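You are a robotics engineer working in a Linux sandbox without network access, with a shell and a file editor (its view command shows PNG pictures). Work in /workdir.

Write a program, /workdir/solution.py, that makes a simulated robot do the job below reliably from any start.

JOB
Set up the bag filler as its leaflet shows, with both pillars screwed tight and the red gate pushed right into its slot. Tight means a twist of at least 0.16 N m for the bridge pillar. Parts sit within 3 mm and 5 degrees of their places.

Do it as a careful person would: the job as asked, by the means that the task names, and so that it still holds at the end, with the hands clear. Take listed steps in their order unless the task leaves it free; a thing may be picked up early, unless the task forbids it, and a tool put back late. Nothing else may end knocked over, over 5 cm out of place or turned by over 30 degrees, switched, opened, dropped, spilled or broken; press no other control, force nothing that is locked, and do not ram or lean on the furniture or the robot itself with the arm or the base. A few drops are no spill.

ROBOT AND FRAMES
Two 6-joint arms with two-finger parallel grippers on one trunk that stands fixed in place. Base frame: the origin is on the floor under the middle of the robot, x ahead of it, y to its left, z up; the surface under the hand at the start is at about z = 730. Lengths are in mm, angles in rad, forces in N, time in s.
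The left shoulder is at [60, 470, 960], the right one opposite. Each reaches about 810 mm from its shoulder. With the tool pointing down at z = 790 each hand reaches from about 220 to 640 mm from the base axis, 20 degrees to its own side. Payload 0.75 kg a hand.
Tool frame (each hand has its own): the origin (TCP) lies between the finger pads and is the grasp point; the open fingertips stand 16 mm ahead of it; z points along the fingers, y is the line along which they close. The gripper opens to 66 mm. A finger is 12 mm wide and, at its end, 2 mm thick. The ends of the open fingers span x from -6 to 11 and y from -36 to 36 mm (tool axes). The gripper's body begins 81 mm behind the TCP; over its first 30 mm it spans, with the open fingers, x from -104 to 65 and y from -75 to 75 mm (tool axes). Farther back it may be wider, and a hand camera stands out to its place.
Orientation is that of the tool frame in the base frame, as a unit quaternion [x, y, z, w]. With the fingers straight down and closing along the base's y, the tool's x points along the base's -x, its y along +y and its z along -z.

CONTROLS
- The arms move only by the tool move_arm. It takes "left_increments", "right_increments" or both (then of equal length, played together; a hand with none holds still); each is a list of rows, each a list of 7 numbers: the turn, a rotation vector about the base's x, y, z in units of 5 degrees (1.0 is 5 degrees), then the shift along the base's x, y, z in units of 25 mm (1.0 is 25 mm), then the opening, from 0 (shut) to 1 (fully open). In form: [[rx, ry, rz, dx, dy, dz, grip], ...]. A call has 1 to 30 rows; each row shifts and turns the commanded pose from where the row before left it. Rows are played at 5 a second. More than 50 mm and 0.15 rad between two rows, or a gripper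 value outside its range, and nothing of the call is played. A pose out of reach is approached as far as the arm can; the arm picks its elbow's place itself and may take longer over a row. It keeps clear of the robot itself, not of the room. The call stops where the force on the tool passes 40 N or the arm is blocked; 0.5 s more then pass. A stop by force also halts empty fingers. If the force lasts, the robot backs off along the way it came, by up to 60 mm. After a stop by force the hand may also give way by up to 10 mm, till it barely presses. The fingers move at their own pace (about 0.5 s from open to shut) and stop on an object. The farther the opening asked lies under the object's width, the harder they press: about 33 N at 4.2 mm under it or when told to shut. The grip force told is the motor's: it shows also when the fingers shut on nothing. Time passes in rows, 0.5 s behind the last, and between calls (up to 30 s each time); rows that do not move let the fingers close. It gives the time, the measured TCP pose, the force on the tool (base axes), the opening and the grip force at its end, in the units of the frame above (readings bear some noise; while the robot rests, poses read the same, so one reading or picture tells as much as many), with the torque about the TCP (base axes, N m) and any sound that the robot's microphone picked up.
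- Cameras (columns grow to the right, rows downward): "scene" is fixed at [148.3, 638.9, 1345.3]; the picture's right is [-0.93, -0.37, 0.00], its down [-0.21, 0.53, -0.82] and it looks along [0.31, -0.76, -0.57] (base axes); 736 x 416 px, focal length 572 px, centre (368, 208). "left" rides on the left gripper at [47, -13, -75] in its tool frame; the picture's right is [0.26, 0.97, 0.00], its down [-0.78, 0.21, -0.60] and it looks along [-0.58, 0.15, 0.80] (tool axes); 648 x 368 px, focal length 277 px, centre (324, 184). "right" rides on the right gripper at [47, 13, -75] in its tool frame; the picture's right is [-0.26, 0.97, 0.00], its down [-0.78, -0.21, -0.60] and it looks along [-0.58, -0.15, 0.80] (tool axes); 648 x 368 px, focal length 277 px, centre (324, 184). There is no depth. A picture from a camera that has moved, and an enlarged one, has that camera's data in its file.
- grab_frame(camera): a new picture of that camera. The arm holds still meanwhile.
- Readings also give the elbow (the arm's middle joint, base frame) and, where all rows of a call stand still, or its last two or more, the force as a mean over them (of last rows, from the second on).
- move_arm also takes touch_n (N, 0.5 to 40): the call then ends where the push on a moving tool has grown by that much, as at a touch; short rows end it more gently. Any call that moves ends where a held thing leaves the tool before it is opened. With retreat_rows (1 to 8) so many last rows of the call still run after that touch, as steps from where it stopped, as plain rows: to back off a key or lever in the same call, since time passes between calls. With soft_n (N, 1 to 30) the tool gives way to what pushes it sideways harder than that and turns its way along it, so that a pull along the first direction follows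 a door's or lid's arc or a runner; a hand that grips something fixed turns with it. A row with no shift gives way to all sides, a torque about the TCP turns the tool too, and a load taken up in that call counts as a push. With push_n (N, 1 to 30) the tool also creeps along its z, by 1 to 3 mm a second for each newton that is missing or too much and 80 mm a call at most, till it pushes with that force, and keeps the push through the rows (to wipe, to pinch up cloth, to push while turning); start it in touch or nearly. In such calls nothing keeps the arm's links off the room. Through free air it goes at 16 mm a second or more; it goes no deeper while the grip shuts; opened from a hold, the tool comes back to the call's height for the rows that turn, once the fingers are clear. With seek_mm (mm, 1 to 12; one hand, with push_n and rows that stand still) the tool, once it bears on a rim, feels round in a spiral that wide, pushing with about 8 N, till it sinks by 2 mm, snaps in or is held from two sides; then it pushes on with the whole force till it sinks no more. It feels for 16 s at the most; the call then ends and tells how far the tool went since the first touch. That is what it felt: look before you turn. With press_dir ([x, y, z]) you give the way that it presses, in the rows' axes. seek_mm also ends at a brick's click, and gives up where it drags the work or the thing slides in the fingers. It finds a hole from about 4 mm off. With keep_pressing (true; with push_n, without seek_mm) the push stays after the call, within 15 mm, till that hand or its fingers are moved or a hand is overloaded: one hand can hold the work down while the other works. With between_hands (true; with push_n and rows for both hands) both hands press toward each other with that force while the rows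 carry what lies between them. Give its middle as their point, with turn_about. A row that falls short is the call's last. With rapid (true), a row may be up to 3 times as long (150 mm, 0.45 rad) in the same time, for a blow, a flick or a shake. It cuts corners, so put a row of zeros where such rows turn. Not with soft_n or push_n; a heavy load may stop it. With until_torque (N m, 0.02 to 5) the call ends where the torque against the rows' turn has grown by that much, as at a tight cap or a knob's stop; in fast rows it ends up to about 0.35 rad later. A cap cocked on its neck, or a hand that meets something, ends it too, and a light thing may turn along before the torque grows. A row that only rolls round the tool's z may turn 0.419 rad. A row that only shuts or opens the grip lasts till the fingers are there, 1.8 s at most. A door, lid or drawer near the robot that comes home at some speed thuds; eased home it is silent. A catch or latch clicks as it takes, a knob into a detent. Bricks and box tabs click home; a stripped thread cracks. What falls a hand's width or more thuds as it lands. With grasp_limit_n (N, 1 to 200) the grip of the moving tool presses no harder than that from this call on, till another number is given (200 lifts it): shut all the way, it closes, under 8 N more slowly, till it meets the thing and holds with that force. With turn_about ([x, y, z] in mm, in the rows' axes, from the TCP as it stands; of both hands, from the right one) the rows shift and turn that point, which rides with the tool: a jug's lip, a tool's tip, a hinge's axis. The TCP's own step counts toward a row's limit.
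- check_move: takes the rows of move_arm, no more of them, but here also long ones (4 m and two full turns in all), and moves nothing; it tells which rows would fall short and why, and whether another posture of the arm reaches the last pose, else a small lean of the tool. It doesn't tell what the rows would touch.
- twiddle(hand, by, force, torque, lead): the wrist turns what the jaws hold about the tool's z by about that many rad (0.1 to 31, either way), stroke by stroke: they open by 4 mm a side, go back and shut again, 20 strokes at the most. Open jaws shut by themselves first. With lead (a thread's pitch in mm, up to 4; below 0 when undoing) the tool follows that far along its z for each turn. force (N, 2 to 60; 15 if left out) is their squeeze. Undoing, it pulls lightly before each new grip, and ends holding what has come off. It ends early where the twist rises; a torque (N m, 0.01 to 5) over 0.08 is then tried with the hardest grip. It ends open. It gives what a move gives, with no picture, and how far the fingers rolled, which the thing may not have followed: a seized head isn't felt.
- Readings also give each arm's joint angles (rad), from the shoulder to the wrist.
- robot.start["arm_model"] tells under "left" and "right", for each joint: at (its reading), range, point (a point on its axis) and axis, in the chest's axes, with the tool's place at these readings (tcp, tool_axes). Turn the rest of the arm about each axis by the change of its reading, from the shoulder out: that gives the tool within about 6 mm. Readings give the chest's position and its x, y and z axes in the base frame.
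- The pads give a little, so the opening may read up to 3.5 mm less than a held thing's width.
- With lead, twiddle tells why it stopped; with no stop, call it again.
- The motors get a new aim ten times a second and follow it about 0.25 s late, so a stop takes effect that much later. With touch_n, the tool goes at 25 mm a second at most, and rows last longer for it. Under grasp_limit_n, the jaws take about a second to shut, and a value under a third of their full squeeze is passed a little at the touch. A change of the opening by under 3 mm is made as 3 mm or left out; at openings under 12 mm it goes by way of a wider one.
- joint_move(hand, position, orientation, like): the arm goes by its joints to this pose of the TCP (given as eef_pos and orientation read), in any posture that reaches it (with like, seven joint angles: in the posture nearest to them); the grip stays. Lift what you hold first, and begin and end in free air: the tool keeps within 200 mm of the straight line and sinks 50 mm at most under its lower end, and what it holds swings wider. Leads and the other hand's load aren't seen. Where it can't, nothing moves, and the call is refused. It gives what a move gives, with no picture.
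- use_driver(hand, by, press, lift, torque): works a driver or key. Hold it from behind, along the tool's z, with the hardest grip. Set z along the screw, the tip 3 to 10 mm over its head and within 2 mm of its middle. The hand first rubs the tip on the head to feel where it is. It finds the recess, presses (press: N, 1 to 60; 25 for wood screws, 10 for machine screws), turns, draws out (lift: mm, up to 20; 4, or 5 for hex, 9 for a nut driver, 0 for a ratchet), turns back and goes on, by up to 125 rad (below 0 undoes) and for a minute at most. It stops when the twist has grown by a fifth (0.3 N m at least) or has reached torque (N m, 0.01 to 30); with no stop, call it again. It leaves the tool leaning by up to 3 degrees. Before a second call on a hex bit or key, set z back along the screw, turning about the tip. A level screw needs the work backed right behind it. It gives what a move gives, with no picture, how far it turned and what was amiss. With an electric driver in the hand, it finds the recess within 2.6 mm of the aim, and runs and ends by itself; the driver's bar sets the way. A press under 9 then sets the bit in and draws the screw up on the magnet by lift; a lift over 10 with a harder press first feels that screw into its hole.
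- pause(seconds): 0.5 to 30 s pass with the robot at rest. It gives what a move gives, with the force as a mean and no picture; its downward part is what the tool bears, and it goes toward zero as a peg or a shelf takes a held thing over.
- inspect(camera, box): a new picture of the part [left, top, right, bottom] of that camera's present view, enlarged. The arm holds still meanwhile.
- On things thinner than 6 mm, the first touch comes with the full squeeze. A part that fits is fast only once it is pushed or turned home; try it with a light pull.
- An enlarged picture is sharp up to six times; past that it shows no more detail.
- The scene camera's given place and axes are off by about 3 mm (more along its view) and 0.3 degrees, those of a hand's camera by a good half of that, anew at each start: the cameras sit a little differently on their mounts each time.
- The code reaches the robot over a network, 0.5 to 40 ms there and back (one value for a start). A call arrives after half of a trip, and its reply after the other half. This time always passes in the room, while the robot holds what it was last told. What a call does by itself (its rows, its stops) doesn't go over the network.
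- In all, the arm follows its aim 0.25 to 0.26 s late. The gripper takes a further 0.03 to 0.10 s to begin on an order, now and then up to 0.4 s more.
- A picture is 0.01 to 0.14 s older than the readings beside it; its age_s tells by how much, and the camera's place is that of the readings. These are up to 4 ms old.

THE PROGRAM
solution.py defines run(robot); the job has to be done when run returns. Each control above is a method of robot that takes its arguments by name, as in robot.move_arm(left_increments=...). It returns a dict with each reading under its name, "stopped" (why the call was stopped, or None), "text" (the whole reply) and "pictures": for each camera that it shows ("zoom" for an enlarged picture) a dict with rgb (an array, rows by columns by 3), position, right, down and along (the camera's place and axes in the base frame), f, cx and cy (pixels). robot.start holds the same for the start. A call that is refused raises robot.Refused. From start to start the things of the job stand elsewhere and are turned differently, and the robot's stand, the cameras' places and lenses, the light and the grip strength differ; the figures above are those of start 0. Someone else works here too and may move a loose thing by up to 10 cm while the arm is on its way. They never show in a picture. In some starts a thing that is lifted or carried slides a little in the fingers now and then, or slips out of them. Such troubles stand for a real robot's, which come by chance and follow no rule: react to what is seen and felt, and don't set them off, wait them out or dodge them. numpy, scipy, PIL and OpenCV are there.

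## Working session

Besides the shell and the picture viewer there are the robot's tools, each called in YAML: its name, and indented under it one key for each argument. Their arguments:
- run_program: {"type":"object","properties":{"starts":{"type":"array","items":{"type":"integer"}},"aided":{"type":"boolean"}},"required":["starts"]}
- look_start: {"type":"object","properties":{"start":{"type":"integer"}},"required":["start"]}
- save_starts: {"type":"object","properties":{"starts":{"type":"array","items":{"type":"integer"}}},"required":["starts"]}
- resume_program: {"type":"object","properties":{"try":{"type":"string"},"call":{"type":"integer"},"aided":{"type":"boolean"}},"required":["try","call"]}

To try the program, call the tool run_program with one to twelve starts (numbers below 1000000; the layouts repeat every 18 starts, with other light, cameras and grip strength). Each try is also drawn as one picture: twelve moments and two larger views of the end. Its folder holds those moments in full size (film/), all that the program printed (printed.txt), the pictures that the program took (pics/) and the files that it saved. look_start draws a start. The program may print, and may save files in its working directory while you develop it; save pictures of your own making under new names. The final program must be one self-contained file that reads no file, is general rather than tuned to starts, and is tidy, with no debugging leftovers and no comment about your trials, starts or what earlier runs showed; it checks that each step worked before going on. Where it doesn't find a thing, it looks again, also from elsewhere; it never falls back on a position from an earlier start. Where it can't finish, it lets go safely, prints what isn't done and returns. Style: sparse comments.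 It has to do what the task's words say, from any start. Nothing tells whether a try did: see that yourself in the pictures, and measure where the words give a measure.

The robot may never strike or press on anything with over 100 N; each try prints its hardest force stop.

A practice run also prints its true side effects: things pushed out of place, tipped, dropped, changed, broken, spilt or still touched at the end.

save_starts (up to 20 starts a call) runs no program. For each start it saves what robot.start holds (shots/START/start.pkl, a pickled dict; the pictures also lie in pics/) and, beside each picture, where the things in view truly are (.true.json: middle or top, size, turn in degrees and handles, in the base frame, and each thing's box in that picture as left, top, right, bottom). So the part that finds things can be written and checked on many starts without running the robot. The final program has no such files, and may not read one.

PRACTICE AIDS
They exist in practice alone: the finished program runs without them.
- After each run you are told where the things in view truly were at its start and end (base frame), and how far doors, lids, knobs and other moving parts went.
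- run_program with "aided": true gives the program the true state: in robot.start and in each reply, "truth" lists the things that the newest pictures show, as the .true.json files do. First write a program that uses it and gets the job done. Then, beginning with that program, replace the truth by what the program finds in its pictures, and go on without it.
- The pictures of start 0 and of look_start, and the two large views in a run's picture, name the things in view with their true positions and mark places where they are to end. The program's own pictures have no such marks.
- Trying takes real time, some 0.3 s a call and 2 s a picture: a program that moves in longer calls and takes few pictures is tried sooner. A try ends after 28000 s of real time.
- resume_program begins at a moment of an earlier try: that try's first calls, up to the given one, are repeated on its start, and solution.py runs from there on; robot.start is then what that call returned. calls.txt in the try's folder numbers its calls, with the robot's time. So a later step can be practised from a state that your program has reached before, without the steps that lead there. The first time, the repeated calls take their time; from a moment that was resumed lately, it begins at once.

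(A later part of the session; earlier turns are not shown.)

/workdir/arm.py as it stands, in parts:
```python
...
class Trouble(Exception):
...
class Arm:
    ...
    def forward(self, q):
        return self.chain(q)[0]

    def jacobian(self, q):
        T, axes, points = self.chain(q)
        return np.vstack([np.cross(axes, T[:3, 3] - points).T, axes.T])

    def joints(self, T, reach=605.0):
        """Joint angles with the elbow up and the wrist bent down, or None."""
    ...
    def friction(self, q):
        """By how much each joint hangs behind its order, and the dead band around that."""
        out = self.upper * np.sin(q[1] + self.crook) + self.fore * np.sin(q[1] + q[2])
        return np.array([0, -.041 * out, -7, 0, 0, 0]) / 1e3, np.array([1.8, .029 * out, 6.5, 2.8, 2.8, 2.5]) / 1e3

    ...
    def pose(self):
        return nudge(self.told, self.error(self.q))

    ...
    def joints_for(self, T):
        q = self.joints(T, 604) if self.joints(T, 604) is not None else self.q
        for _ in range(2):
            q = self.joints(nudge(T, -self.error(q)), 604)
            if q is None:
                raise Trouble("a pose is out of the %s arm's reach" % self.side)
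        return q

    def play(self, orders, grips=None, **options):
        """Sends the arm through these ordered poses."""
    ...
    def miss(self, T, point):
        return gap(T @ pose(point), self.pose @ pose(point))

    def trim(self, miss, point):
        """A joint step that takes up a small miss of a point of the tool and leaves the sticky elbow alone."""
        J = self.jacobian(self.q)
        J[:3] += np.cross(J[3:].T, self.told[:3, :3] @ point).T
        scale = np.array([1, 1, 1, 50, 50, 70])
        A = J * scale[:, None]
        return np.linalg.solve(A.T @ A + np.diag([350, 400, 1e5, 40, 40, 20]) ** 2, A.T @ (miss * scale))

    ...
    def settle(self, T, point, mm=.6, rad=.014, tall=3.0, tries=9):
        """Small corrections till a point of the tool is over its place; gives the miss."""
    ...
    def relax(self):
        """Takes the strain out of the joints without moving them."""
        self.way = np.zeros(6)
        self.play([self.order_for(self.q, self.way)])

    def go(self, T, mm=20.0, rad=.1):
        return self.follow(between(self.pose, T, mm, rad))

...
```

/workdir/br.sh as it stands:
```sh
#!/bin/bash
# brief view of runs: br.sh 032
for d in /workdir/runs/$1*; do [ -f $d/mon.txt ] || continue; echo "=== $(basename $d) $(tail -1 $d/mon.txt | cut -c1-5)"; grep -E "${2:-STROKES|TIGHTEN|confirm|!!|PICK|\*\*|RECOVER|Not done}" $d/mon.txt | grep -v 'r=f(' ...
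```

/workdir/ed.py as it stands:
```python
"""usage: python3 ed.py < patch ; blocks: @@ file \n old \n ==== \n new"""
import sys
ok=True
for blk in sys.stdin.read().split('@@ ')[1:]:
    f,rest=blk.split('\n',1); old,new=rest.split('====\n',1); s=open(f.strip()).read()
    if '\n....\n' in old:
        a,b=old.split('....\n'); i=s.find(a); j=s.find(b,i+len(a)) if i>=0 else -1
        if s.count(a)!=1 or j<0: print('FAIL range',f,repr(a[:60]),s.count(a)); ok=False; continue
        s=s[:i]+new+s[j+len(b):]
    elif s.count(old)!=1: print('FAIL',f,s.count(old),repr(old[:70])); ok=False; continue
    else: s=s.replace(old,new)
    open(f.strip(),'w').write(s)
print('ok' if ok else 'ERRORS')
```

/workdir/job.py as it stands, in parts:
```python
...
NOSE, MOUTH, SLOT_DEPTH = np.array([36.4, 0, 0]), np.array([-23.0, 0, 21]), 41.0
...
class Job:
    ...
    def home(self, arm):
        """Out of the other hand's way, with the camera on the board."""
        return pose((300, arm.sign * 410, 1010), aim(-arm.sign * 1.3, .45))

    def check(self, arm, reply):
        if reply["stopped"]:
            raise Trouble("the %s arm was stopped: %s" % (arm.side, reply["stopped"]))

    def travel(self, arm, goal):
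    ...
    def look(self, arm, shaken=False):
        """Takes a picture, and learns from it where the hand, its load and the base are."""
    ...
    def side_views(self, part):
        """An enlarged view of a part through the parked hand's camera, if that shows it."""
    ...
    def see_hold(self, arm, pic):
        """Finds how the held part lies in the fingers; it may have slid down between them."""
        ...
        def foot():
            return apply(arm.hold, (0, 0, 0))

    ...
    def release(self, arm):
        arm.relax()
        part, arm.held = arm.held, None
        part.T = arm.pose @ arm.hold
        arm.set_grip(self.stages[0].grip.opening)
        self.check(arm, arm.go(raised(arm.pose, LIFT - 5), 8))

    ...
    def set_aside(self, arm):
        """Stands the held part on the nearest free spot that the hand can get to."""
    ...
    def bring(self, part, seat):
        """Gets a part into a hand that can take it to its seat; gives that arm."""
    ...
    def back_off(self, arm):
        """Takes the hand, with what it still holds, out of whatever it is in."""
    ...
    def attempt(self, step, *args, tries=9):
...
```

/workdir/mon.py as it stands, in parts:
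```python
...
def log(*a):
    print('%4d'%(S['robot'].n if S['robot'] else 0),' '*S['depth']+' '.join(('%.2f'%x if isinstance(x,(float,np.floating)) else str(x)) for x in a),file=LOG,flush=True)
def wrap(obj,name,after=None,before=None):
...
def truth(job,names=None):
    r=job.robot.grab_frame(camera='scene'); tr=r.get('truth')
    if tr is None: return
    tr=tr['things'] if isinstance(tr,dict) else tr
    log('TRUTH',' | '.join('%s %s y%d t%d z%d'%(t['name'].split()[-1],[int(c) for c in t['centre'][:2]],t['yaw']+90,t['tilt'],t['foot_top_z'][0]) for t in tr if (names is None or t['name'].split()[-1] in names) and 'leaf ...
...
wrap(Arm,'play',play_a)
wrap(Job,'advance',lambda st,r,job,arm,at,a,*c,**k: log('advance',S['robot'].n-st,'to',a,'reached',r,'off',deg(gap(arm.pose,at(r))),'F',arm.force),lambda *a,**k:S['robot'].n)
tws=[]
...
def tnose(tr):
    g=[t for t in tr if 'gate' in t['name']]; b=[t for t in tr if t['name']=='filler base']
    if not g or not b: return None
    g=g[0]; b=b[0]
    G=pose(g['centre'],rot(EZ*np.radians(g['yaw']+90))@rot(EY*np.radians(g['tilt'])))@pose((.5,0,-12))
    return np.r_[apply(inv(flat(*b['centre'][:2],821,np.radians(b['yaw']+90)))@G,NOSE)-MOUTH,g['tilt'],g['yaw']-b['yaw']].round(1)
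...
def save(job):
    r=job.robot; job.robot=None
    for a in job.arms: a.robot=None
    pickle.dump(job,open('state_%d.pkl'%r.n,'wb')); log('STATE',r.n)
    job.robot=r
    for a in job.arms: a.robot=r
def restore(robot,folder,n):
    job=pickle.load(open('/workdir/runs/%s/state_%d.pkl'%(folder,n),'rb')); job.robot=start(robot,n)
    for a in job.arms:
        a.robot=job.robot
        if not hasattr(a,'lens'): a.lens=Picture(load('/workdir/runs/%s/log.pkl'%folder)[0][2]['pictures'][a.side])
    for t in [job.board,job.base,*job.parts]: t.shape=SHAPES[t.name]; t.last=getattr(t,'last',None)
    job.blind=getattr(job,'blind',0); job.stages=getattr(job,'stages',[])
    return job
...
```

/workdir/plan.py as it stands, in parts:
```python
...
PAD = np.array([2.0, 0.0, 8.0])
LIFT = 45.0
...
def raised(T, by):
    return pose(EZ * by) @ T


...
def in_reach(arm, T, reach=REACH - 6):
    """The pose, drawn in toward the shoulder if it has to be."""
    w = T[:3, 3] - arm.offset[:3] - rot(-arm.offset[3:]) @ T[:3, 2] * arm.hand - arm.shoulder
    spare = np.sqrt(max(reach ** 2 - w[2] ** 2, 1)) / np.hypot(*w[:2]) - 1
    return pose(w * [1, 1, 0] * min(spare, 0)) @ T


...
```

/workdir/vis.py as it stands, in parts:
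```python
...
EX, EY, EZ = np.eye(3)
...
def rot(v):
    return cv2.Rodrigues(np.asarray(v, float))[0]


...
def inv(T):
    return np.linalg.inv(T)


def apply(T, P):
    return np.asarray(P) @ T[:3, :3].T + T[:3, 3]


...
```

```bash
cd /workdir && for a in "34 817 833" "69 1082 1099"; do python3 g4.py 038 600 $a right | sed 's/  */ /g;s/\[ /[/g' | cut -d'b' -f1; echo; done
```

```text
817 true [-4.2 -1.9 6.6] t 7 y -8 | pad [-2. 6.3 15.8] rpy [-0.7 7.2 -7.7] d [-0.2 -0.1 -2. ] 
818 true [-5.2 -2.9 2.6] t 7 y -8 | pad [-2.4 4.6 12.3] rpy [-1. 7.3 -7.8] d [-0.4 -0.5 -3.3] 
819 true [-5.2 -2.9 0.6] t 7 y -8 | pad [-2.5 4.5 9.5] rpy [-0.8 7.2 -7.7] d [-1.2 -0.3 -4.5] 
820 true [-6.2 -2.9 -0.4] t 7 y -8 | pad [-2.8 4.8 9.1] rpy [-0.8 7.2 -7.7] d [1.6 1.8 -0.9] 
821 true [-4. -1.5 0.2] t 6 y -9 | pad [-1.3 7.1 8.4] rpy [-0.5 7.2 -7.9] d [1.5 0.9 -1.3] 
822 true [-4.3 -1.5 -0.4] t 7 y -9 | pad [-0.9 7.2 8.4] rpy [-0.4 7.3 -7.8] d [0.8 -1.3 -0.1] 
823 true [-3.9 -0.9 -0.8] t 6 y -8 | pad [-0.8 7. 7.6] rpy [-0.5 7.4 -7.6] d [2.1 -0.9 -1.5] 
824 true [-1.4 -0. -0.5] t 4 y -8 | pad [0.8 7.2 5.2] rpy [-1.2 7.6 -7.5] d [1.6 -0.3 -1.4] 
825 true [-1.4 -1. -0.5] t 4 y -8 | pad [1. 6.9 5.5] rpy [-1.4 7.6 -7.2] d [1.2 -0.4 2.1] 
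826 true [-0.5 -0.8 -0.6] t 1 y -6 | pad [1.1 4.7 1. ] rpy [-1.8 7.8 -6.1] d [-1.7 -1.9 -5.2] 
827 true [0.4 -1.5 -1.3] t 2 y -4 | pad [1.7 1.6 0.2] rpy [-1.6 7.9 -4.7] d [1.1 0.9 16.7] 
828 true [0.4 -0.5 -0.3] t 2 y -4 | pad [2.2 2.2 1.7] rpy [-1.3 8.1 -4.3] d [2.5 2.6 6.4] 
829 true [2.6 1.1 1.4] t 1 y -3 | pad [3.9 2.4 2.7] rpy [-1.1 8.1 -3.2] d [0.3 0.6 0.8] 
830 true [2.7 1.4 0.4] t 1 y -1 | pad [4.2 -0.1 2.2] rpy [-1. 8. -1.4] d [-1.2 -3.9 -3.9] 
831 true [1.7 0. -0.6] t 1 y 0 | pad [3. -2.1 1.1] rpy [-0.9 8.2 -0.1] d [-0.9 -4. -3.6] 
832 true [1.7 0.6 -0.6] t 1 y 1 | pad [3.5 -3.4 1.3] rpy [-0.9 8.3 0.9] d [0.3 -2.5 -1.2] 
833 true [1.7 -0.4 -0.6] t 1 y 1 | pad [3.2 -3.9 1.4] rpy [-0.8 8.2 0.9] d [3.5 0.9 3.4] 

1082 true [-3.9 -4.9 6.2] t 6 y -8 | pad [-1.7 4.3 13.9] rpy [-0.5 6.5 -7.6] d [-0. -0.2 -3. ] 
1083 true [-4.9 -5.9 3.2] t 6 y -8 | pad [-2.3 3.2 11.4] rpy [-0.7 6.8 -7.8] d [-1.2 0.6 -1.9] 
1084 true [-4.9 -5.9 1.2] t 6 y -8 | pad [-2.3 3. 9.6] rpy [-0.7 6.8 -7.9] d [-0.6 0.5 -2.3] 
1085 true [-6.2 -5.9 -1.4] t 7 y -8 | pad [-2.8 3.2 7.7] rpy [-0.5 7. -8. ] d [-0.6 0.5 -2.4] 
1086 true [-4.9 -4.9 -0.8] t 6 y -8 | pad [-1.9 4.2 7.8] rpy [-0.1 6.8 -8. ] d [3.7 1.2 1.5] 
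1087 true [-3.9 -3.9 -0.8] t 6 y -8 | pad [-0.9 5.2 7.4] rpy [0.1 6.6 -7.9] d [1.5 0.3 -0.7] 
1088 true [-2.9 -2.9 -0.8] t 6 y -8 | pad [0. 6. 7.4] rpy [0.2 6.5 -7.9] d [1.5 -0.3 -0.8] 
1089 true [-1.8 -2.3 -0.8] t 6 y -7 | pad [1. 6.1 6.5] rpy [-0.2 6.6 -7.3] d [3. -1.9 -1. ] 
1090 true [-0.8 -2.3 -0.8] t 6 y -7 | pad [1.2 6. 6.4] rpy [-0.2 6.6 -7.3] d [1.7 -1.1 -0.9] 
1091 true [-0.3 -1.4 -0.5] t 4 y -7 | pad [1.7 5.7 5.1] rpy [-0.3 6.6 -7.2] d [1.5 -0. -1. ] 
1092 true [0.8 -2.2 -1. ] t 0 y -5 | pad [1.5 3.6 -0.1] rpy [-0.9 6.8 -5.8] d [-3. -2.6 -8.2] 
1093 true [0.2 -1.9 -2.9] t 3 y -3 | pad [2.5 1.2 -0.8] rpy [-0.6 7.1 -4.5] d [1.7 1.3 21.5] 
1094 true [0.2 -2.3 -2.9] t 3 y -2 | pad [1.9 -0.1 -0.9] rpy [-1. 7.1 -3.6] d [-1.2 -0.7 -0.7] 
1095 true [1.5 0. 1.9] t -3 y 0 | pad [2.3 -0.3 -0.4] rpy [-0.6 7.3 -2. ] d [0.7 0.1 1.9] 
1096 true [0.2 -0.4 -1.9] t 3 y 1 | pad [1.9 -2.5 0.1] rpy [-0.7 7.2 -1. ] d [-0.7 -3.3 -1.8] 
1097 true [0.3 -0.7 1.3] t -2 y 2 | pad [1.7 -4. -0.1] rpy [-0.6 7.5 0.2] d [0.3 -2.9 -0.3] 
1098 true [-0.6 -1.1 -1.3] t 2 y 3 | pad [1.8 -4.9 0.1] rpy [-0.7 7.5 1. ] d [1.2 -1.9 0.1] 
1099 true [0.4 -0.1 -1.3] t 2 y 3 | pad [1.8 -4.6 0.7] rpy [-0.5 7.6 1.3] d [2.8 0.1 4. ] 
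```

View /workdir/runs/038_start1/s034.jpg

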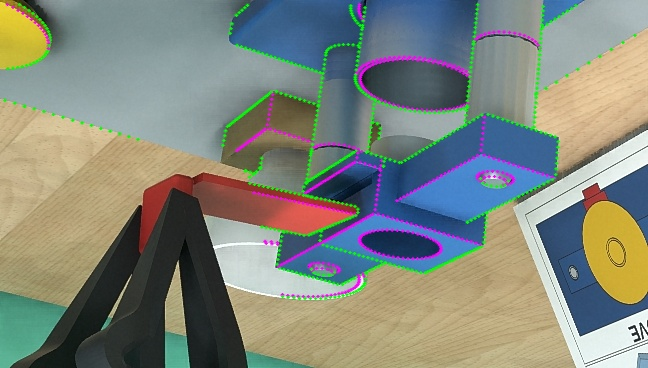

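```bash
cd /workdir && python3 ed.py <<'EOF'
@@ job.py
    def gate_depth(self):
....
            raise Trouble("the gate binds in its slot")

====
    def gate_depth(self):
        """How far the gate's nose is in the slot, or -inf if the gate is elsewhere."""
        T = inv(self.bridge.T) @ self.gate.T
        x, (_, y, z) = (apply(T, NOSE) - MOUTH)[0], apply(T, (-33.4, 0, 0)) - MOUTH
        return x if self.bridge in self.mounted and abs(y) < 16 and -8 < z < 16 and -12 < x < 50 else -np.inf

    def gate_hand(self, arm, depth, held_at=None):
        """The hand's pose along the gate's way in. The nose comes down on the lip; the corner on the arm's side
        goes in first and is swung against its wall, which brings the other corner in line."""
        lift = np.interp(depth, (-20, ENTRY[0], LANDING), (28, 14, 0))
        side = np.interp(depth, (3.5, 5.5, 8, 12, SLOT_DEPTH), (-4.3, 3.5, 3, 1, .4)) * arm.sign
        yaw = np.interp(depth, (3.5, 5.5, 8, 12), (-.135, -.055, -.025, 0)) * arm.sign
        dip = np.interp(depth, (LANDING, -4.7, 3.5, 8, 14, SLOT_DEPTH), (DIP, .12, .09, .06, .03, .008))
        gate = self.bridge.T @ pose(MOUTH + [depth, side, lift], rot(EZ * yaw) @ rot(EY * dip) @ rot(EX * yaw / 8)) @ pose(-NOSE)
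        # The hand keeps its pitch; the gate pivots in the fingers, which holds the nose down.
        return gate @ inv(arm.hold) @ pose(PAD, rot(arm.hold[:3, 1] * ((held_at or DIP) - dip))) @ pose(-PAD)

    def lead(self, arm, A, B):
        """Steps the hand from A to B. The waist and the shoulder take up what it is off sideways and in height;
        the shoulder and the elbow jerk when they turn round, so that is avoided."""
        axes = self.bridge.T[:3, 1:3].T
        off, dq = axes @ arm.miss(A, PAD)[:3], arm.joints_for(B) - arm.joints_for(A)
        dq[:2] += .6 * np.linalg.solve(axes @ arm.jacobian(arm.q)[:3, :2], off)
        dq[1], dq[2] = max(dq[1], 0 if off[1] < 3 else -1), min(dq[2], 0)
        self.check(arm, arm.step(dq, learn=False))

    def enter_slot(self, arm):
        self.travel(arm, self.gate_hand(arm, -20))
        self.look(arm)
        self.check(arm, arm.go(self.gate_hand(arm, ENTRY[0]), 5))
        self.look(arm)
        arm.settle(self.gate_hand(arm, ENTRY[0]), apply(arm.hold, NOSE), 1.2, .012, 3)
        for a, b in zip(ENTRY, ENTRY[1:]):
            self.lead(arm, self.gate_hand(arm, a), self.gate_hand(arm, b))
        self.look(arm, shaken=True)
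        if self.gate_depth() < 4:
            raise Trouble("the gate does not go into its slot")

    def push_gate(self, arm):
        """Pushes the gate in till it stops, but only while the hand is in line with the slot."""
        def at(depth):
            depth, short = max(depth, ENTRY[-1]), max(ENTRY[-1] - depth, 0)
            return pose(-way * short) @ self.gate_hand(arm, depth, .02)

        def reached():
            return SLOT_DEPTH - arm.miss(at(SLOT_DEPTH), PAD)[:3] @ way

        for _ in range(3):
            way, lag = self.bridge.T[:3, 0], 0.0
            for _ in range(30):
                depth = reached()
                if lag > 5.5 or depth > SLOT_DEPTH + 1.5:
                    break
                step = 2.5 if np.linalg.norm(arm.miss(at(depth), PAD)[:3]) < 2 else .8
                self.lead(arm, at(depth), at(depth + step))
                lag = .8 * lag + max(step, 1.4) - (reached() - depth)
            arm.relax()
            self.look(arm, shaken=True)
            if reached() > SLOT_DEPTH - 1.5:
                break

@@ job.py
ENTRY, DIP = (-5.5, -4.3, -2.7, -1, .7, 2.4, 4, 4.9, 5.8, 6.6, 7.5, 8.7, 10, 12, 14), .12
SQUARE = np.array([0, 1, 1, 1, 0, 1])
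====
LANDING, DIP = -6.5, .16
ENTRY = (*np.linspace(-10, LANDING, 7), -5.6, -4.7, -3.1, -1.5, .2, 1.9, 3.5, 4, 4.5, 5, 5.5, 6.7, 8, 10, 12, 14)
@@ job.py
        if arm.held:
            self.see_hold(arm, pic)
====
        if arm.held:
            arm.held.T = arm.pose @ arm.hold
            if arm.slipped or arm.held is not self.gate or self.gate_depth() < 18:
                self.see_hold(arm, pic)
@@ job.py
                self.gate.T = arm.pose @ arm.hold
                views += [(side, inv(arm.pose) @ cam) for side, cam in self.side_views(self.gate)]
====
                views += [(side, inv(arm.pose) @ cam) for side, cam in self.side_views(self.gate)]
@@ job.py
        self.check(arm, arm.go(raised(arm.pose, LIFT - 5), 8))

    def set_down(self, arm, T):
====
        self.check(arm, arm.go(in_reach(arm, raised(arm.pose, LIFT - 5), REACH + 6), 8))

    def set_down(self, arm, T):
@@ job.py
            for _ in range(4):
                if arm.held is self.gate and self.gate_depth() > -8:
                    arm.go(pose(-self.bridge.T[:3, 0] * (self.gate_depth() + 16)) @ arm.pose, 4)
                    self.gate.T = arm.pose @ arm.hold
====
            for _ in range(2):
                if arm.held is self.gate and -6 < self.gate_depth() < 12:
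                    arm.go(pose(-self.bridge.T[:3, 0] * (self.gate_depth() + 14)) @ arm.pose, 4)
                    self.gate.T = arm.pose @ arm.hold
            if arm.held is self.gate and self.gate_depth() > 4:
                return self.release(arm)
@@ job.py
            if self.gate_depth() > 8 and not self.busy.held:
====
            if self.gate_depth() > 3 and not self.busy.held:
@@ job.py
    def advance(self, arm, at, end, free_till, point, steer=np.ones(6), patience=4.2, step=2.5, most=np.inf):
....
        return reached
====
    def lower(self, arm, at, end, free_till, point, step=2.5):
        """Goes down along at(height) toward end till the hand is held back, steering a point while it is free."""
        reached, lag = -arm.miss(at(0), point)[2], 0.0
        for _ in range(int((reached - end) / step * 1.5) + 4):
            if reached <= end or lag > 4.2:
                break
            dq = arm.joints_for(at(reached - step)) - arm.joints_for(at(reached))
            if reached > free_till:
                dq += .5 * arm.trim(arm.miss(at(reached), point), point)
            self.check(arm, arm.step(dq, learn=False))
            before, reached = reached, -arm.miss(at(0), point)[2]
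            lag = .8 * lag + step - (before - reached)
        return reached
@@ job.py
            self.advance(arm, at, depth + 8, 0, foot())
====
            self.lower(arm, at, depth + 8, 0, foot())
@@ job.py
            self.advance(arm, at, -6, depth + .5, foot())
====
            self.lower(arm, at, -6, depth + .5, foot())
EOF
sed -i "s/wrap(Job,'advance'/wrap(Job,'lower'/; s/log('advance'/log('lower'/" mon.py
cat >> mon.py <<'EOF'
wrap(Job,'push_gate',lambda st,r,job,arm: log('PUSHED',S['robot'].n-st,'depth',job.gate_depth()),lambda *a:S['robot'].n)
def gate_trials(job,errors):
    seat = job.mounted[job.bridge] @ pose(MOUTH - NOSE + EX * SLOT_DEPTH)
    for a in sorted(job.arms,key=lambda a:a is not job.busy): job.travel(a,job.home(a))
    arm=job.bring(job.gate,seat); save(job); gh=job.gate_hand
    for side,roll,z,x in errors:
        def hand(arm,depth,held_at=None):
            E=pose(NOSE+EY*side*arm.sign+EX*x+EZ*z,rot(np.radians([roll*arm.sign,0,0])))@pose(-NOSE)
            return gh(arm,depth,held_at)@arm.hold@E@inv(arm.hold)
        job.gate_hand=hand
        try:
            job.enter_slot(arm); del job.gate_hand
            job.push_gate(arm)
            log('RESULT',side,roll,z,x,'depth',job.gate_depth(),'true',tnose(job.robot.last['truth']))
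            for d in np.arange(job.gate_depth(),-12,-4):
                job.gate.T=arm.pose@arm.hold
                at=lambda d: pose(job.bridge.T[:3,0]*min(d-14,0))@gh(arm,max(d,14),.02)
                arm.step(arm.joints_for(at(d-4))-arm.joints_for(at(d))+.5*arm.trim(arm.miss(at(d),PAD)*[0,1,1,0,0,0],PAD),learn=False)
        except Trouble as e: log('RESULT',side,roll,z,x,e); job.__dict__.pop('gate_hand',0)
        job.back_off(arm)
        if not arm.held: break
        job.look(arm)
        if np.arctan2(inv(arm.hold)[0,2],-inv(arm.hold)[2,2])<.05:
            job.set_aside(arm); arm=job.bring(job.gate,seat)
    job.attempt(job.slide_gate,tries=3)
EOF
cat > solution.py <<'EOF'
import sys; sys.path.insert(0,'/workdir')
from mon import *
def run(robot):
    job=restore(robot,'032_start1',600)
    try: gate_trials(job,((0,0,0,0),(2,0,0,0),(-2,0,0,0),(0,1,0,0),(0,-1,0,0),(0,0,0,1.5),(0,0,0,-1.5),(0,0,1.5,0),(0,0,-1.5,0)))
    except: log(traceback.format_exc())
    truth(job)
EOF
```

```text
ok
```

resume_program:
  try: "032_start1"
  call: 600
  aided: true

```text
start 1: the program ran to its end; ended at 1445 s after 909 calls; force stops 0; side effects: filler gate is still touched; picture: runs/039_start1/film.png
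truly, at the start (base frame, mm): catch cup middle [401.0, 70.0, 758.0], turned -46.0 degrees; hopper bridge middle [362.0, -74.0, 759.0], turned -4.0 degrees; slide gate middle [406.0, 178.0, 763.0], turned -90.0 degrees; button hopper middle [540.0, -240.0, 782.0], turned -90.0 degrees; hopper cover middle [358.0, -227.0, 754.0], turned 60.0 degrees; bridge pillar middle [550.0, 165.0, 788.0], turned -90.0 degrees; bridge pillar middle [550.0, 105.0, 788.0], turned -90.0 degrees; filler board middle [450.0, -50.0, 744.0], turned -90.0 degrees; filler base middle [510.0, -50.0, 753.0], turned -90.0 degrees
truly, at the end (base frame, mm): catch cup middle [514.0, -49.0, 774.0], turned -80.0 degrees; hopper bridge middle [510.0, -49.0, 840.0], turned -90.0 degrees; slide gate middle [458.0, -44.0, 861.0], turned -84.0 degrees; button hopper middle [543.0, -240.0, 782.0], turned -90.0 degrees; hopper cover middle [361.0, -227.0, 754.0], turned 60.0 degrees; bridge pillar middle [514.0, -118.0, 805.0], turned -131.0 degrees; bridge pillar middle [515.0, 18.0, 805.0], turned -113.0 degrees; filler board middle [453.0, -50.0, 744.0], turned -90.0 degrees; filler base middle [514.0, -50.0, 753.0], turned -90.0 degrees; bag filler leaflet middle [770.0, -55.0, 863.0], turned -87.0 degrees
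```

```bash
cd /workdir && ./br.sh 039 "RESULT|!!|RECOVER|confirm|PUSHED|Error|line" 130
```

```text
=== 039_start1 1509 
 689 !! enter_slot Trouble the gate does not go into its slot
 689 RESULT 0 0 0 0 the gate does not go into its slot
 760 PUSHED 34 depth 21.08
 760 RESULT 2 0 0 0 depth 21.08 true [26.2 1.6 4.1 3. 1. ]
 843 !! enter_slot Trouble the gate does not go into its slot
 843 RESULT -2 0 0 0 the gate does not go into its slot
 934 PUSHED 21 depth 15.24
 934 RESULT 0 1 0 0 depth 15.24 true [16.5 1.6 -0.3 2. 1. ]
1025 PUSHED 14 depth 40.19
1025 RESULT 0 -1 0 0 depth 40.19 true [40.7 1. -0.6 1. 0. ]
1129 PUSHED 19 depth 39.63
1129 RESULT 0 0 0 1.50 depth 39.63 true [40.7 0.6 -0.6 1. 1. ]
1215 !! enter_slot Trouble the gate does not go into its slot
1215 RESULT 0 0 0 -1.50 the gate does not go into its slot
1304 PUSHED 19 depth 39.60
1304 RESULT 0 0 1.50 0 depth 39.60 true [40.7 0.6 -0.6 1. 1. ]
1405 PUSHED 20 depth 12.75
1405 RESULT 0 0 -1.50 0 depth 12.75 true [16.2 1.6 1.1 3. 1. ]
1449 !! enter_slot Trouble the gate does not go into its slot
1449 RECOVER False
1486 !! enter_slot Trouble the gate does not go into its slot
1486 RECOVER False
1508 !! enter_slot Trouble a pose is out of the right arm's reach
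1508 !! attempt Trouble a pose is out of the right arm's reach
 File "solution.py", line 5, in run
 File "/workdir/mon.py", line 144, in gate_trials
 File "/workdir/mon.py", line 17, in g
 File "/workdir/job.py", line 623, in attempt
```

```bash
cd /workdir && grep -E "look|NOSE|settle" runs/039_start1/mon.txt | awk '$1>655 && $1<765' | sed 's/  */ /g' | cut -c1-100; cat > tr.sh <<'EOF'
#!/bin/bash
# tr.sh run n0 from to side : trace using the last look before 'from'
n=$(grep -E " look [0-9]+ ${5:0:1} " runs/$1*/mon.txt | awk -v a=$3 '$1<=a {n=$3} END {print n}')
python3 g4.py $1 $2 $n $3 $4 $5 | sed 's/  */ /g;s/\[ /[/g' | cut -d'b' -f1
EOF
chmod +x tr.sh; ./tr.sh 039 600 664 687 right
```

```text
 659 NOSE [-20.6 3.3 26.8 0.4 9.6 7.4] true [-21. 3.2 25.8 10. 7. ]
 659 look 15 r [409.8 -54.6 903.3] surp [ 0.15 0.31 0.27 0.05 -0.03 0.07] base [-0.12 -0.01 0.03] ca
 662 NOSE [-12.1 5.6 14.5 0.4 9.7 7.9] true [-10.8 5.8 14.4 9. 8. ]
 662 look 16 r [418.9 -52.8 890.8] surp [-0.25 -0.13 0.08 0.04 0.03 -0.03] base [0.17 0.15 0.05] cam
 665 settle 3 [-0.14 0.76 -0.5 0.03 -0.06 0.18]
 689 NOSE [ -4.8 1.4 -11. -0.3 10.8 1.5] true [5.4 5.5 1.7 2. 4. ]
 689 look 17 r [434.2 -48.9 866.6] surp [-0.33 0.02 0.13 -0.01 0.03 -0.02] base [ 7.94 -0.06 -0. ] c
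 693 NOSE [-4.4 3.4 23.7 -0.4 9.4 1.5] true [-1.4 7.6 32.4 1. 4. ]
 693 look 18 r [425.9 -46.6 898.8] surp [-0.01 -0.05 -0.06 0.02 0.01 0.01] base [-7.94 0.23 0.02] ca
 697 NOSE [-19.9 1.9 35.6 0.9 0.2 8. ] true [-20.2 6. 34.7 2. 11. ]
 697 look 19 r [408.5 -56.3 901.1] surp [-0.09 -0.05 -0.01 -0.01 0.02 0.01] base [ 0.24 0.12 -0.01] 
 700 NOSE [-9.3 0.7 14.8 0.3 8.8 7.6] true [-8.7 5.1 15. 8. 10. ]
 700 look 20 r [423.3 -56.3 890.1] surp [-0.11 -0.29 0.11 -0.05 0.01 -0. ] base [-0. 0.2 -0.04] cam 
 702 settle 2 [ 0.18 0.7 -0.1 0.34 -0.17 -0.02]
 726 NOSE [11.8 -1.4 -0.5 -1. 4.2 0.4] true [13. 0.3 0.5 4. 2. ]
 726 look 21 r [442.8 -50.5 870. ] surp [-0.03 0.12 -0.06 0.03 -0. -0.02] base [-0.09 -0.4 0.09] cam
 737 NOSE [21. 0.1 -3.8 -2.1 5.3 0.5] true [22.2 0.6 0.1 3. 1. ]
 737 look 22 r [452.6 -48.6 867.8] surp [-0.21 0.04 -0.09 -0.02 0.04 0.02] base [ 0.11 0.01 -0.07] c
 749 NOSE [21.8 -0. -5.6 -3.1 7.3 -0.3] true [24.2 1.6 1.1 3. 1. ]
 749 look 23 r [456.2 -47.9 868.3] surp [-0.31 -0.06 0.08 -0.04 0.05 -0.06] base [1.68 0.68 1.08] ca
 760 NOSE [21.1 0.6 -4.5 -3.6 8.8 -0.6] true [26.2 1.6 4.1 3. 1. ]
 760 look 24 r [458.7 -47. 871.2] surp [-0.16 -0.11 0.01 -0. 0.02 -0.05] base [ 2.32 -0.23 0.09] cam
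664 true [-7.4 5.2 16. ] t 8 y 7 | pad [-5. -3.9 26.2] rpy [0.4 8.9 7.7] d [-0.6 -0.8 0. ] 
665 true [-8.7 3.2 14.4] t 9 y 7 | pad [-5.7 -5.5 25.5] rpy [0.3 9.3 7.4] d [-0.7 -0.7 0.1] 
666 true [-7.4 5.2 15. ] t 8 y 7 | pad [-4.4 -3.7 25.4] rpy [0.6 8.9 7.6] d [1.7 2.3 -1.9] 
667 true [-6.4 6.2 15. ] t 8 y 7 | pad [-3.4 -2.3 25.4] rpy [1. 8.5 7.7] d [1.8 -0. -3.5] 
668 true [-2.4 5.2 9. ] t 8 y 7 | pad [0.6 -3.6 19.6] rpy [1.1 8.6 7.4] d [3. -0.4 -4.8] 
669 true [-2.4 5.2 4. ] t 8 y 7 | pad [1.1 -3.9 15.1] rpy [1. 8.8 7.2] d [2.4 -0. -2.6] 
670 true [-2.4 6.2 3. ] t 8 y 7 | pad [1.3 -3. 13.3] rpy [1.4 8.6 7.1] d [2. -0.7 -1.5] 
671 true [1.6 4.2 1. ] t 8 y 7 | pad [5.1 -5.2 11.5] rpy [1.3 8.3 6.9] d [3.6 -0.1 -1.5] 
672 true [1.6 4.2 1. ] t 8 y 7 | pad [5.2 -5. 11.4] rpy [1.4 8.4 6.9] d [1. -0. -1.1] 
673 true [1.6 4.2 -0. ] t 8 y 7 | pad [5.4 -4.6 11.2] rpy [1.5 8.4 6.8] d [0.9 -0.4 -1.9] 
674 true [1.6 5.2 -0. ] t 8 y 7 | pad [5.4 -4.4 10.7] rpy [1.5 8.4 6.9] d [1.2 -1.9 -2.1] 
675 true [1.7 5.4 0.5] t 4 y 7 | pad [4.4 -4.3 6.6] rpy [1.2 8.8 7.2] d [2.1 -0.9 -1.8] 
676 true [1.4 5.4 -0.2] t 5 y 7 | pad [4.6 -4.4 6.6] rpy [1.3 8.9 7.4] d [3. -1.2 0.5] 
677 true [1.7 5.4 0.5] t 4 y 7 | pad [4.6 -3.9 6.6] rpy [1.2 9.2 7.3] d [2.9 -1.1 0.2] 
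678 true [1.7 6.4 0.5] t 4 y 7 | pad [4.5 -3.5 5.9] rpy [1.1 9.3 7.2] d [2.5 -2.1 -0.2] 
679 true [1.8 5.8 0.5] t 4 y 6 | pad [4.4 -3.1 6.1] rpy [1. 9.5 6.6] d [1.6 -2.6 0.1] 
680 true [1.8 5.8 0.5] t 4 y 6 | pad [4.3 -2.6 6.2] rpy [0.9 9.6 6.2] d [1.9 -3.6 -0.3] 
681 true [1.8 5.8 0.5] t 4 y 6 | pad [4.4 -2.6 6. ] rpy [1. 9.8 5.6] d [3.2 -3.5 -0.3] 
682 true [1.8 5.8 0.5] t 4 y 6 | pad [4.6 -2.8 6.1] rpy [1. 9.7 4.4] d [3.6 -3.9 -0.3] 
683 true [1.6 5.1 -0.2] t 5 y 5 | pad [4.8 -2.2 6.1] rpy [0.9 9.9 3.5] d [4.5 -2.4 -0.8] 
684 true [3.3 5.2 0.7] t 2 y 5 | pad [5.5 -1.9 3.7] rpy [0.7 10.1 2.3] d [4.1 -1.9 -1.2] 
685 true [3.5 6.2 1.4] t 1 y 5 | pad [6.3 -1. 2.6] rpy [0.4 10.4 1.4] d [4.2 -1. -0.2] 
686 true [3.6 5.6 1.4] t 1 y 4 | pad [7.2 -0.6 2.5] rpy [0.3 10.7 0.8] d [2.9 -1.3 -0.1] 
687 true [6.2 5.6 4.3] t -2 y 4 | pad [8.8 -1. 2.1] rpy [-0.2 10.7 1.5] d [2.3 -1.4 -0.3] 
```

```bash
cd /workdir && ./tr.sh 039 600 727 748 right; echo; ./tr.sh 039 600 911 928 right; echo;  ./tr.sh 039 600 1110 1128 right
```

```text
727 true [13. 0.3 0.5] t 4 y 2 | pad [13.3 -1.5 4.5] rpy [-1. 4.1 0.2] d [-0.3 -0.1 0.3] 
728 true [13.2 0.3 0.1] t 3 y 2 | pad [13.3 -1.6 3.5] rpy [-1.3 4.3 0.5] d [0. 0.3 -1.4] 
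729 true [13.2 0.6 0.1] t 3 y 1 | pad [13.9 -1. 2.8] rpy [-1.4 4.3 0.4] d [1.5 -0.1 -0.9] 
730 true [16.5 0.6 -0.3] t 2 y 1 | pad [16.1 -0.9 2.1] rpy [-1.5 4.2 0.6] d [2.3 -0.3 -0.6] 
731 true [19.5 0.6 -0.3] t 2 y 1 | pad [19.7 -1. 1.9] rpy [-1.3 4.1 0.7] d [2.5 -0.4 -0.2] 
732 true [20.5 0.6 -0.3] t 2 y 1 | pad [20.7 -0.7 1.5] rpy [-1.6 4.3 0.7] d [2.4 -0.3 -0. ] 
733 true [21.5 0.6 -0.3] t 2 y 1 | pad [21.9 -0.3 1.6] rpy [-1.8 4.4 0.7] d [2.6 -0.5 1.5] 
734 true [22.5 0.6 -0.3] t 2 y 1 | pad [22.4 -0.1 1.8] rpy [-2. 4.5 0.6] d [2.7 -0.9 1.1] 
735 true [22.2 0.6 0.1] t 3 y 1 | pad [22.9 -0.1 2.9] rpy [-2. 5.2 0.7] d [2.3 -1.6 0.1] 
736 true [22.2 0.6 0.1] t 3 y 1 | pad [22.8 -0.1 3.1] rpy [-2. 5.2 0.6] d [-8.8 7.4 7.1] 
738 true [23.2 0.6 0.1] t 3 y 1 | pad [23.7 0.3 3.5] rpy [-2. 5.5 0.6] d [3. -1.7 -6.5] 
739 true [23.2 1.6 0.1] t 3 y 1 | pad [23.8 0.3 3.6] rpy [-2. 5.6 0.6] d [2.6 -1.5 -0.1] 
740 true [24.2 1.6 0.1] t 3 y 1 | pad [24.6 0.7 3.6] rpy [-2.1 5.8 0.6] d [2.9 -1.2 -0.9] 
741 true [23.2 1.6 0.1] t 3 y 1 | pad [25. 0.8 3.6] rpy [-2.3 5.9 0.6] d [1. -1.9 -0.8] 
742 true [23.2 1.6 0.1] t 3 y 1 | pad [25.1 0.9 3.7] rpy [-2.5 6. 0.6] d [1.5 -1.6 1.4] 
743 true [23.2 1.6 1.1] t 3 y 1 | pad [25.1 0.7 4.1] rpy [-2.6 6.1 0.7] d [1.7 -1.4 0.6] 
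744 true [24.2 1.6 1.1] t 3 y 1 | pad [25.3 0.6 4.2] rpy [-2.6 6.3 0.8] d [1.3 -1.5 -0.2] 
745 true [24.2 1.6 1.1] t 3 y 1 | pad [25.6 0.5 4.3] rpy [-2.5 6.4 0.9] d [1.3 -1.4 -1.1] 
746 true [24.2 1.6 1.1] t 3 y 1 | pad [25.9 0.2 3.9] rpy [-2.7 6.7 1.1] d [1.4 -1.1 -1.2] 
747 true [24.2 1.6 1.1] t 3 y 1 | pad [26.2 0.2 4. ] rpy [-3. 7.1 1.3] d [2.7 -1.4 2.5] 
748 true [24.2 1.6 1.1] t 3 y 1 | pad [26.1 0.3 4.1] rpy [-3. 7.2 1.3] d [-16. 14.9 7.5] 

911 true [14.4 0.3 -0.3] t 2 y 2 | pad [16.2 -1. 3.8] rpy [-1.9 10.5 1.6] d [2.5 -0.7 -1.8] 
914 true [15.4 0.3 -0.3] t 2 y 2 | pad [17. -0.6 4.6] rpy [-2.4 11. 1.5] d [2.7 1.6 3.9] 
915 true [15.4 1.3 -0.3] t 2 y 2 | pad [17.2 -0.1 4.6] rpy [-2.7 11.2 1.2] d [1.4 -0.2 1. ] 
916 true [15.2 1.3 0.1] t 3 y 2 | pad [17.3 -0. 4.9] rpy [-2.9 11.4 1.3] d [1.5 -0.8 0. ] 
917 true [16.2 1.3 0.1] t 3 y 2 | pad [17.4 0.1 4.8] rpy [-3. 11.5 1.3] d [1.2 -1.2 -1. ] 
918 true [16.2 1.3 0.1] t 3 y 2 | pad [17.4 0.2 5.3] rpy [-3. 11.7 1.3] d [-6.4 4.8 7.9] 
921 true [16.2 1.3 0.1] t 3 y 2 | pad [17.3 0.3 5.7] rpy [-3.1 11.9 1.2] d [-1.3 1.4 -5.8] 
922 true [16.2 1.3 0.1] t 3 y 2 | pad [17.3 0.4 5.8] rpy [-3.1 11.9 1.2] d [-1. 0.8 0.2] 
923 true [16.2 1.3 0.1] t 3 y 2 | pad [17.3 0.4 5.7] rpy [-3.3 11.8 1.4] d [-0.7 1. -0.7] 
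924 true [16.2 2.3 0.1] t 3 y 2 | pad [17.3 0.7 5.8] rpy [-3.3 11.9 1.4] d [-0.7 1. -0.7] 
925 true [16.2 2.3 0.1] t 3 y 2 | pad [17.4 1.2 5.1] rpy [-3.5 12.1 1.1] d [1.1 0.7 -0.8] 
926 true [16.5 1.6 -0.3] t 2 y 1 | pad [17.8 1.4 3.7] rpy [-3.3 12.2 0.9] d [2.5 -3.9 8.3] 

1111 true [8.7 0.6 -0.6] t 1 y 1 | pad [8.9 -0.2 1.9] rpy [-1.1 2.3 0. ] d [2.6 -0.4 -0.2] 
1112 true [10.7 0.6 -0.6] t 1 y 1 | pad [10.9 0. 1.5] rpy [-1. 2.2 0.2] d [3. -0.6 0.1] 
1113 true [15.7 0. -0.6] t 1 y 0 | pad [15.6 0.3 1.5] rpy [-1.1 2.2 0. ] d [3.2 -0.8 0.4] 
1114 true [18.7 0.6 -0.6] t 1 y 1 | pad [18.4 -0.3 1.6] rpy [-1.3 2.2 0.4] d [3.2 -1.2 0.4] 
1115 true [18.7 0.6 -0.6] t 1 y 1 | pad [18.8 -0.7 1.8] rpy [-1.3 2.3 0.5] d [2.5 -0.9 0.3] 
1116 true [21.7 0.6 -0.6] t 1 y 1 | pad [21.5 -0.8 2. ] rpy [-1.3 2.3 0.6] d [2.5 -0.2 0.2] 
1117 true [23.7 0.6 -0.6] t 1 y 1 | pad [24. -0.8 2. ] rpy [-1.2 2.3 0.7] d [2.4 -0.2 0.1] 
1118 true [25.7 0.6 -0.6] t 1 y 1 | pad [26.3 -0.7 2.3] rpy [-1.3 2.3 0.7] d [2.4 -0.1 0.1] 
1119 true [28.7 0.6 -0.6] t 1 y 1 | pad [29.5 -0.5 2.3] rpy [-1.3 2.3 0.7] d [2.2 -0.3 -0.1] 
1120 true [30.7 0.6 -0.6] t 1 y 1 | pad [31. -0.7 2.4] rpy [-1.3 2.3 0.8] d [2.1 -0.6 0.5] 
1121 true [32.7 0.6 -0.6] t 1 y 1 | pad [32.5 -0.6 2.6] rpy [-1.3 2.3 0.8] d [2.2 -0.1 -0.1] 
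1122 true [35.7 0.6 -0.6] t 1 y 1 | pad [35.7 -0.2 2.7] rpy [-1.3 2.3 0.7] d [2.3 -0.2 -0.2] 
1123 true [37.7 0.6 -0.6] t 1 y 1 | pad [38.2 -0.5 3. ] rpy [-1.3 2.4 0.9] d [2.2 -0.5 -0.3] 
1124 true [38.7 0.6 0.4] t 1 y 1 | pad [39.4 -0.4 3.2] rpy [-1.4 2.6 0.9] d [2.2 -0.1 0.7] 
1125 true [39.7 0.6 0.4] t 1 y 1 | pad [40.4 -0.3 3.5] rpy [-1.4 2.8 0.9] d [1.9 -0.4 1.1] 
1126 true [40.7 0.6 0.4] t 1 y 1 | pad [40.9 -0.1 3.5] rpy [-1.4 2.8 0.9] d [2.1 -0.3 -0.7] 
1127 true [40.7 0.6 0.4] t 1 y 1 | pad [41.1 -0.1 3.4] rpy [-1.4 2.9 0.9] d [2.2 -0.4 -0.7] 
1128 true [40.7 0.6 -0.6] t 1 y 1 | pad [40.9 0.1 3.2] rpy [-1.6 2.9 0.9] d [-10.3 7.4 9.8] 
```

```bash
cd /workdir && python3 ed.py <<'EOF'
@@ job.py
    def gate_hand(self, arm, depth, held_at=None):
....
            if reached() > SLOT_DEPTH - 1.5:
                break

====
    def gate_hand(self, arm, depth, lift=0.0):
        """The hand's pose along the gate's way in. The nose comes down on the lip; the corner on the arm's side
        goes in first and is swung against its wall, which brings the other corner in line."""
        side = np.interp(depth, (3.5, 5.5, 8, 12), (-4, 4.5, 4, 1.5)) * arm.sign
        yaw = np.interp(depth, (3.5, 5.5, 8, 12), (-.135, -.055, -.025, 0)) * arm.sign
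        dip = np.interp(depth, (ENTRY[0], ENTRY[1], 3.5, 8, 12), (DIP, .125, .085, .055, .02))
        gate = self.bridge.T @ pose(MOUTH + [depth, side, lift], rot(EZ * yaw) @ rot(EY * dip) @ rot(EX * yaw / 8)) @ pose(-NOSE)
        # The hand keeps its pitch; the gate pivots in the fingers, which holds the nose down.
        return gate @ inv(arm.hold) @ pose(PAD, rot(arm.hold[:3, 1] * (DIP - dip))) @ pose(-PAD)

    def enter_slot(self, arm):
        def above(lift):
            return self.gate_hand(arm, ENTRY[0] - lift / 4, lift)

        self.travel(arm, self.gate_hand(arm, -20, 28))
        self.look(arm)
        self.check(arm, arm.go(above(13), 5))
        self.look(arm)
        arm.settle(above(13), apply(arm.hold, NOSE), 1.2, .012, 4)
        self.lower(arm, above, 1.2, 0, apply(arm.hold, NOSE), 2)
        for a, b in zip(ENTRY, ENTRY[1:]):
            steer = .4 * (a < -2), .5 * (a < 1), .6, .4, 0
            self.check(arm, arm.lead(self.gate_hand(arm, a), self.gate_hand(arm, b), self.bridge.T, PAD, steer))
        arm.relax()
        self.look(arm, shaken=True)
        if self.gate_depth() < 4:
            raise Trouble("the gate does not go into its slot")

    def push_gate(self, arm):
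        """Pushes the gate in till it stops. Where it binds, the hand eases off and lines up again, a little higher or lower."""
        def at(depth):
            return self.bridge.T @ pose(MOUTH - NOSE + [depth, .5 * arm.sign, rise]) @ inv(arm.hold)

        def reached():
            return -arm.miss(at(0), PAD)[:3] @ self.bridge.T[:3, 0]

        for rise in (0, -1, .7, -2):
            lag = 0.0
            for k in range(30):
                depth, step = reached(), 2.5 * (k > 2)
                if lag > 4.5 or depth > SLOT_DEPTH + 1.5:
                    break
                self.check(arm, arm.lead(at(depth), at(depth + step), self.bridge.T, PAD, (0, .5, .6, .5, .3), k < 3))
                lag = max(.8 * lag + step - (reached() - depth), 0)
            arm.relax()
            self.look(arm, shaken=True)
            if reached() > SLOT_DEPTH - 1.7:
                break

@@ job.py
LANDING, DIP = -6.5, .16
ENTRY = (*np.linspace(-10, LANDING, 7), -5.6, -4.7, -3.1, -1.5, .2, 1.9, 3.5, 4, 4.5, 5, 5.5, 6.7, 8, 10, 12, 14)
====
ENTRY, DIP = (-6.5, -5.2, -3.6, -1.9, 0, 1.8, 3.5, 4, 4.5, 5, 5.5, 6.7, 8, 10, 12), .16
@@ arm.py
    def trim(self, miss, point):
....
        return reply

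====
    def jacobian_at(self, point):
        J = self.jacobian(self.q)
        J[:3] += np.cross(J[3:].T, self.told[:3, :3] @ point).T
        return J

    def trim(self, miss, point):
        """A joint step that takes up a small miss of a point of the tool and leaves the sticky elbow alone."""
        scale = np.array([1, 1, 1, 50, 50, 70])
        A = self.jacobian_at(point) * scale[:, None]
        return np.linalg.solve(A.T @ A + np.diag([350, 400, 1e5, 40, 40, 20]) ** 2, A.T @ (miss * scale))

    def step(self, dq, learn=True):
        """Orders the joints on by dq, and takes up the dead band of those that are not yet under way."""
        hang, band = self.friction(self.q)
        before, ordered = self.q, self.joints(self.order, 700)
        way = np.sign(dq) * (np.abs(dq) > [.0008, .002, .002, .0008, .0008, .0008])
        slack = np.maximum((self.q + hang + self.bias + way * band * .8 - ordered) * way, 0) * (way != self.going)
        reply = self.play([self.forward(ordered + dq + way * slack)])
        if not reply["stopped"]:
            self.way = np.where(way, way, self.way)
            self.going = np.sign(self.q - before) * (np.abs(self.q - before) > .001)
            moved = learn & ((self.q - before) * way > .003)
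            self.bias += np.where(moved, .3 * (self.joints(self.order, 700) - self.q - hang - self.bias - way * band), 0)
        return reply

    def lead(self, A, B, frame, point, steer, may_turn=False):
        """A step from A to B, outward, that takes up the given shares of the miss in a frame's x, y, z, roll and yaw.
        The shoulder and the elbow jerk when they turn round, so they keep their way."""
        axes, free = np.kron(np.eye(2), frame[:3, :3].T)[[0, 1, 2, 3, 5]], [0, 1, 3, 4, 5]
        dq, miss = self.joints_for(B) - self.joints_for(A), axes @ self.miss(A, point)
        dq[free] += np.linalg.solve(axes @ self.jacobian_at(point)[:, free], miss * steer)
        dq[1], dq[2] = max(dq[1], -1 if may_turn and miss[2] > 1.5 else 0), min(dq[2], 0)
        return self.step(dq, learn=False)

@@ arm.py
        self.bias, self.way, self.calls = np.zeros(6), np.zeros(6), 0
====
        self.bias, self.way, self.going, self.calls = np.zeros(6), np.zeros(6), np.zeros(6), 0
@@ arm.py
            self.calls += 1
====
            self.calls, self.going = self.calls + 1, np.zeros(6)
@@ mon.py
        a.robot=job.robot
====
        a.robot=job.robot; a.going=getattr(a,'going',np.zeros(6))
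@@ mon.py
        def hand(arm,depth,held_at=None):
====
        def hand(arm,depth,lift=0.):
@@ mon.py
            return gh(arm,depth,held_at)@arm.hold@E@inv(arm.hold)
====
            return gh(arm,depth,lift)@arm.hold@E@inv(arm.hold)
@@ mon.py
                at=lambda d: pose(job.bridge.T[:3,0]*min(d-14,0))@gh(arm,max(d,14),.02)
====
                at=lambda d: job.bridge.T@pose(MOUTH-NOSE+EX*d)@inv(arm.hold)
@@ mon.py
        except Trouble as e: log('RESULT',side,roll,z,x,e); job.__dict__.pop('gate_hand',0)
====
            job.gate.T=arm.pose@arm.hold
        except Trouble as e: log('RESULT',side,roll,z,x,e); job.__dict__.pop('gate_hand',0)
@@ mon.py
        if np.arctan2(inv(arm.hold)[0,2],-inv(arm.hold)[2,2])<.05:
====
        if np.arctan2(inv(arm.hold)[0,2],-inv(arm.hold)[2,2])<.12:
EOF
```

```text
ok
```

resume_program:
  try: "032_start1"
  call: 600
  aided: true

```text
start 1: the program ran to its end; ended at 1350 s after 775 calls; force stops 0; side effects: none; picture: runs/040_start1/film.png
truly, at the start (base frame, mm): catch cup middle [401.0, 70.0, 758.0], turned -46.0 degrees; hopper bridge middle [362.0, -74.0, 759.0], turned -4.0 degrees; slide gate middle [406.0, 178.0, 763.0], turned -90.0 degrees; button hopper middle [540.0, -240.0, 782.0], turned -90.0 degrees; hopper cover middle [358.0, -227.0, 754.0], turned 60.0 degrees; bridge pillar middle [550.0, 165.0, 788.0], turned -90.0 degrees; bridge pillar middle [550.0, 105.0, 788.0], turned -90.0 degrees; filler board middle [450.0, -50.0, 744.0], turned -90.0 degrees; filler base middle [510.0, -50.0, 753.0], turned -90.0 degrees
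truly, at the end (base frame, mm): catch cup middle [512.0, -49.0, 774.0], turned -80.0 degrees; hopper bridge middle [507.0, -50.0, 840.0], turned -90.0 degrees; slide gate middle [493.0, -50.0, 854.0], turned -90.0 degrees; button hopper middle [541.0, -240.0, 782.0], turned -90.0 degrees; hopper cover middle [359.0, -227.0, 754.0], turned 60.0 degrees; bridge pillar middle [511.0, -118.0, 805.0], turned -131.0 degrees; bridge pillar middle [512.0, 18.0, 805.0], turned -113.0 degrees; filler base middle [512.0, -50.0, 753.0], turned -90.0 degrees; filler board middle [451.0, -50.0, 744.0], turned -90.0 degrees; bag filler leaflet middle [770.0, -55.0, 863.0], turned -87.0 degrees
```

```bash
cd /workdir && ./br.sh 040 "RESULT|!!|RECOVER|confirm|PUSHED|Error|line" 130
```

```text
=== 040_start1 1375 
 714 PUSHED 23 depth 40.10
 714 RESULT 0 0 0 0 depth 40.10 true [40.9 1. 1. 0. 0. ]
 832 PUSHED 24 depth 39.82
 832 RESULT 2 0 0 0 depth 39.82 true [40.9 -0.6 0. 0. -1. ]
 917 !! enter_slot Trouble the gate does not go into its slot
 917 RESULT -2 0 0 0 the gate does not go into its slot
 954 !! enter_slot Trouble the gate does not go into its slot
 954 RESULT 0 1 0 0 the gate does not go into its slot
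 992 !! enter_slot Trouble the gate does not go into its slot
 992 RESULT 0 -1 0 0 the gate does not go into its slot
1069 !! enter_slot Trouble the gate does not go into its slot
1069 RESULT 0 0 0 1.50 the gate does not go into its slot
1152 PUSHED 47 depth 36.08
1152 RESULT 0 0 0 -1.50 depth 36.08 true [40.5 1. 2.7 2. 0. ]
1239 !! enter_slot Trouble the gate does not go into its slot
1239 RESULT 0 0 1.50 0 the gate does not go into its slot
1275 !! enter_slot Trouble the gate does not go into its slot
1275 RESULT 0 0 -1.50 0 the gate does not go into its slot
1369 PUSHED 23 depth 39.91
1373 confirm gate [-0.25 0.36 0.2 -0.1 -0.15 -0.13] gate 0.96/73 gate 0.75/57 gate 0.91/69
```

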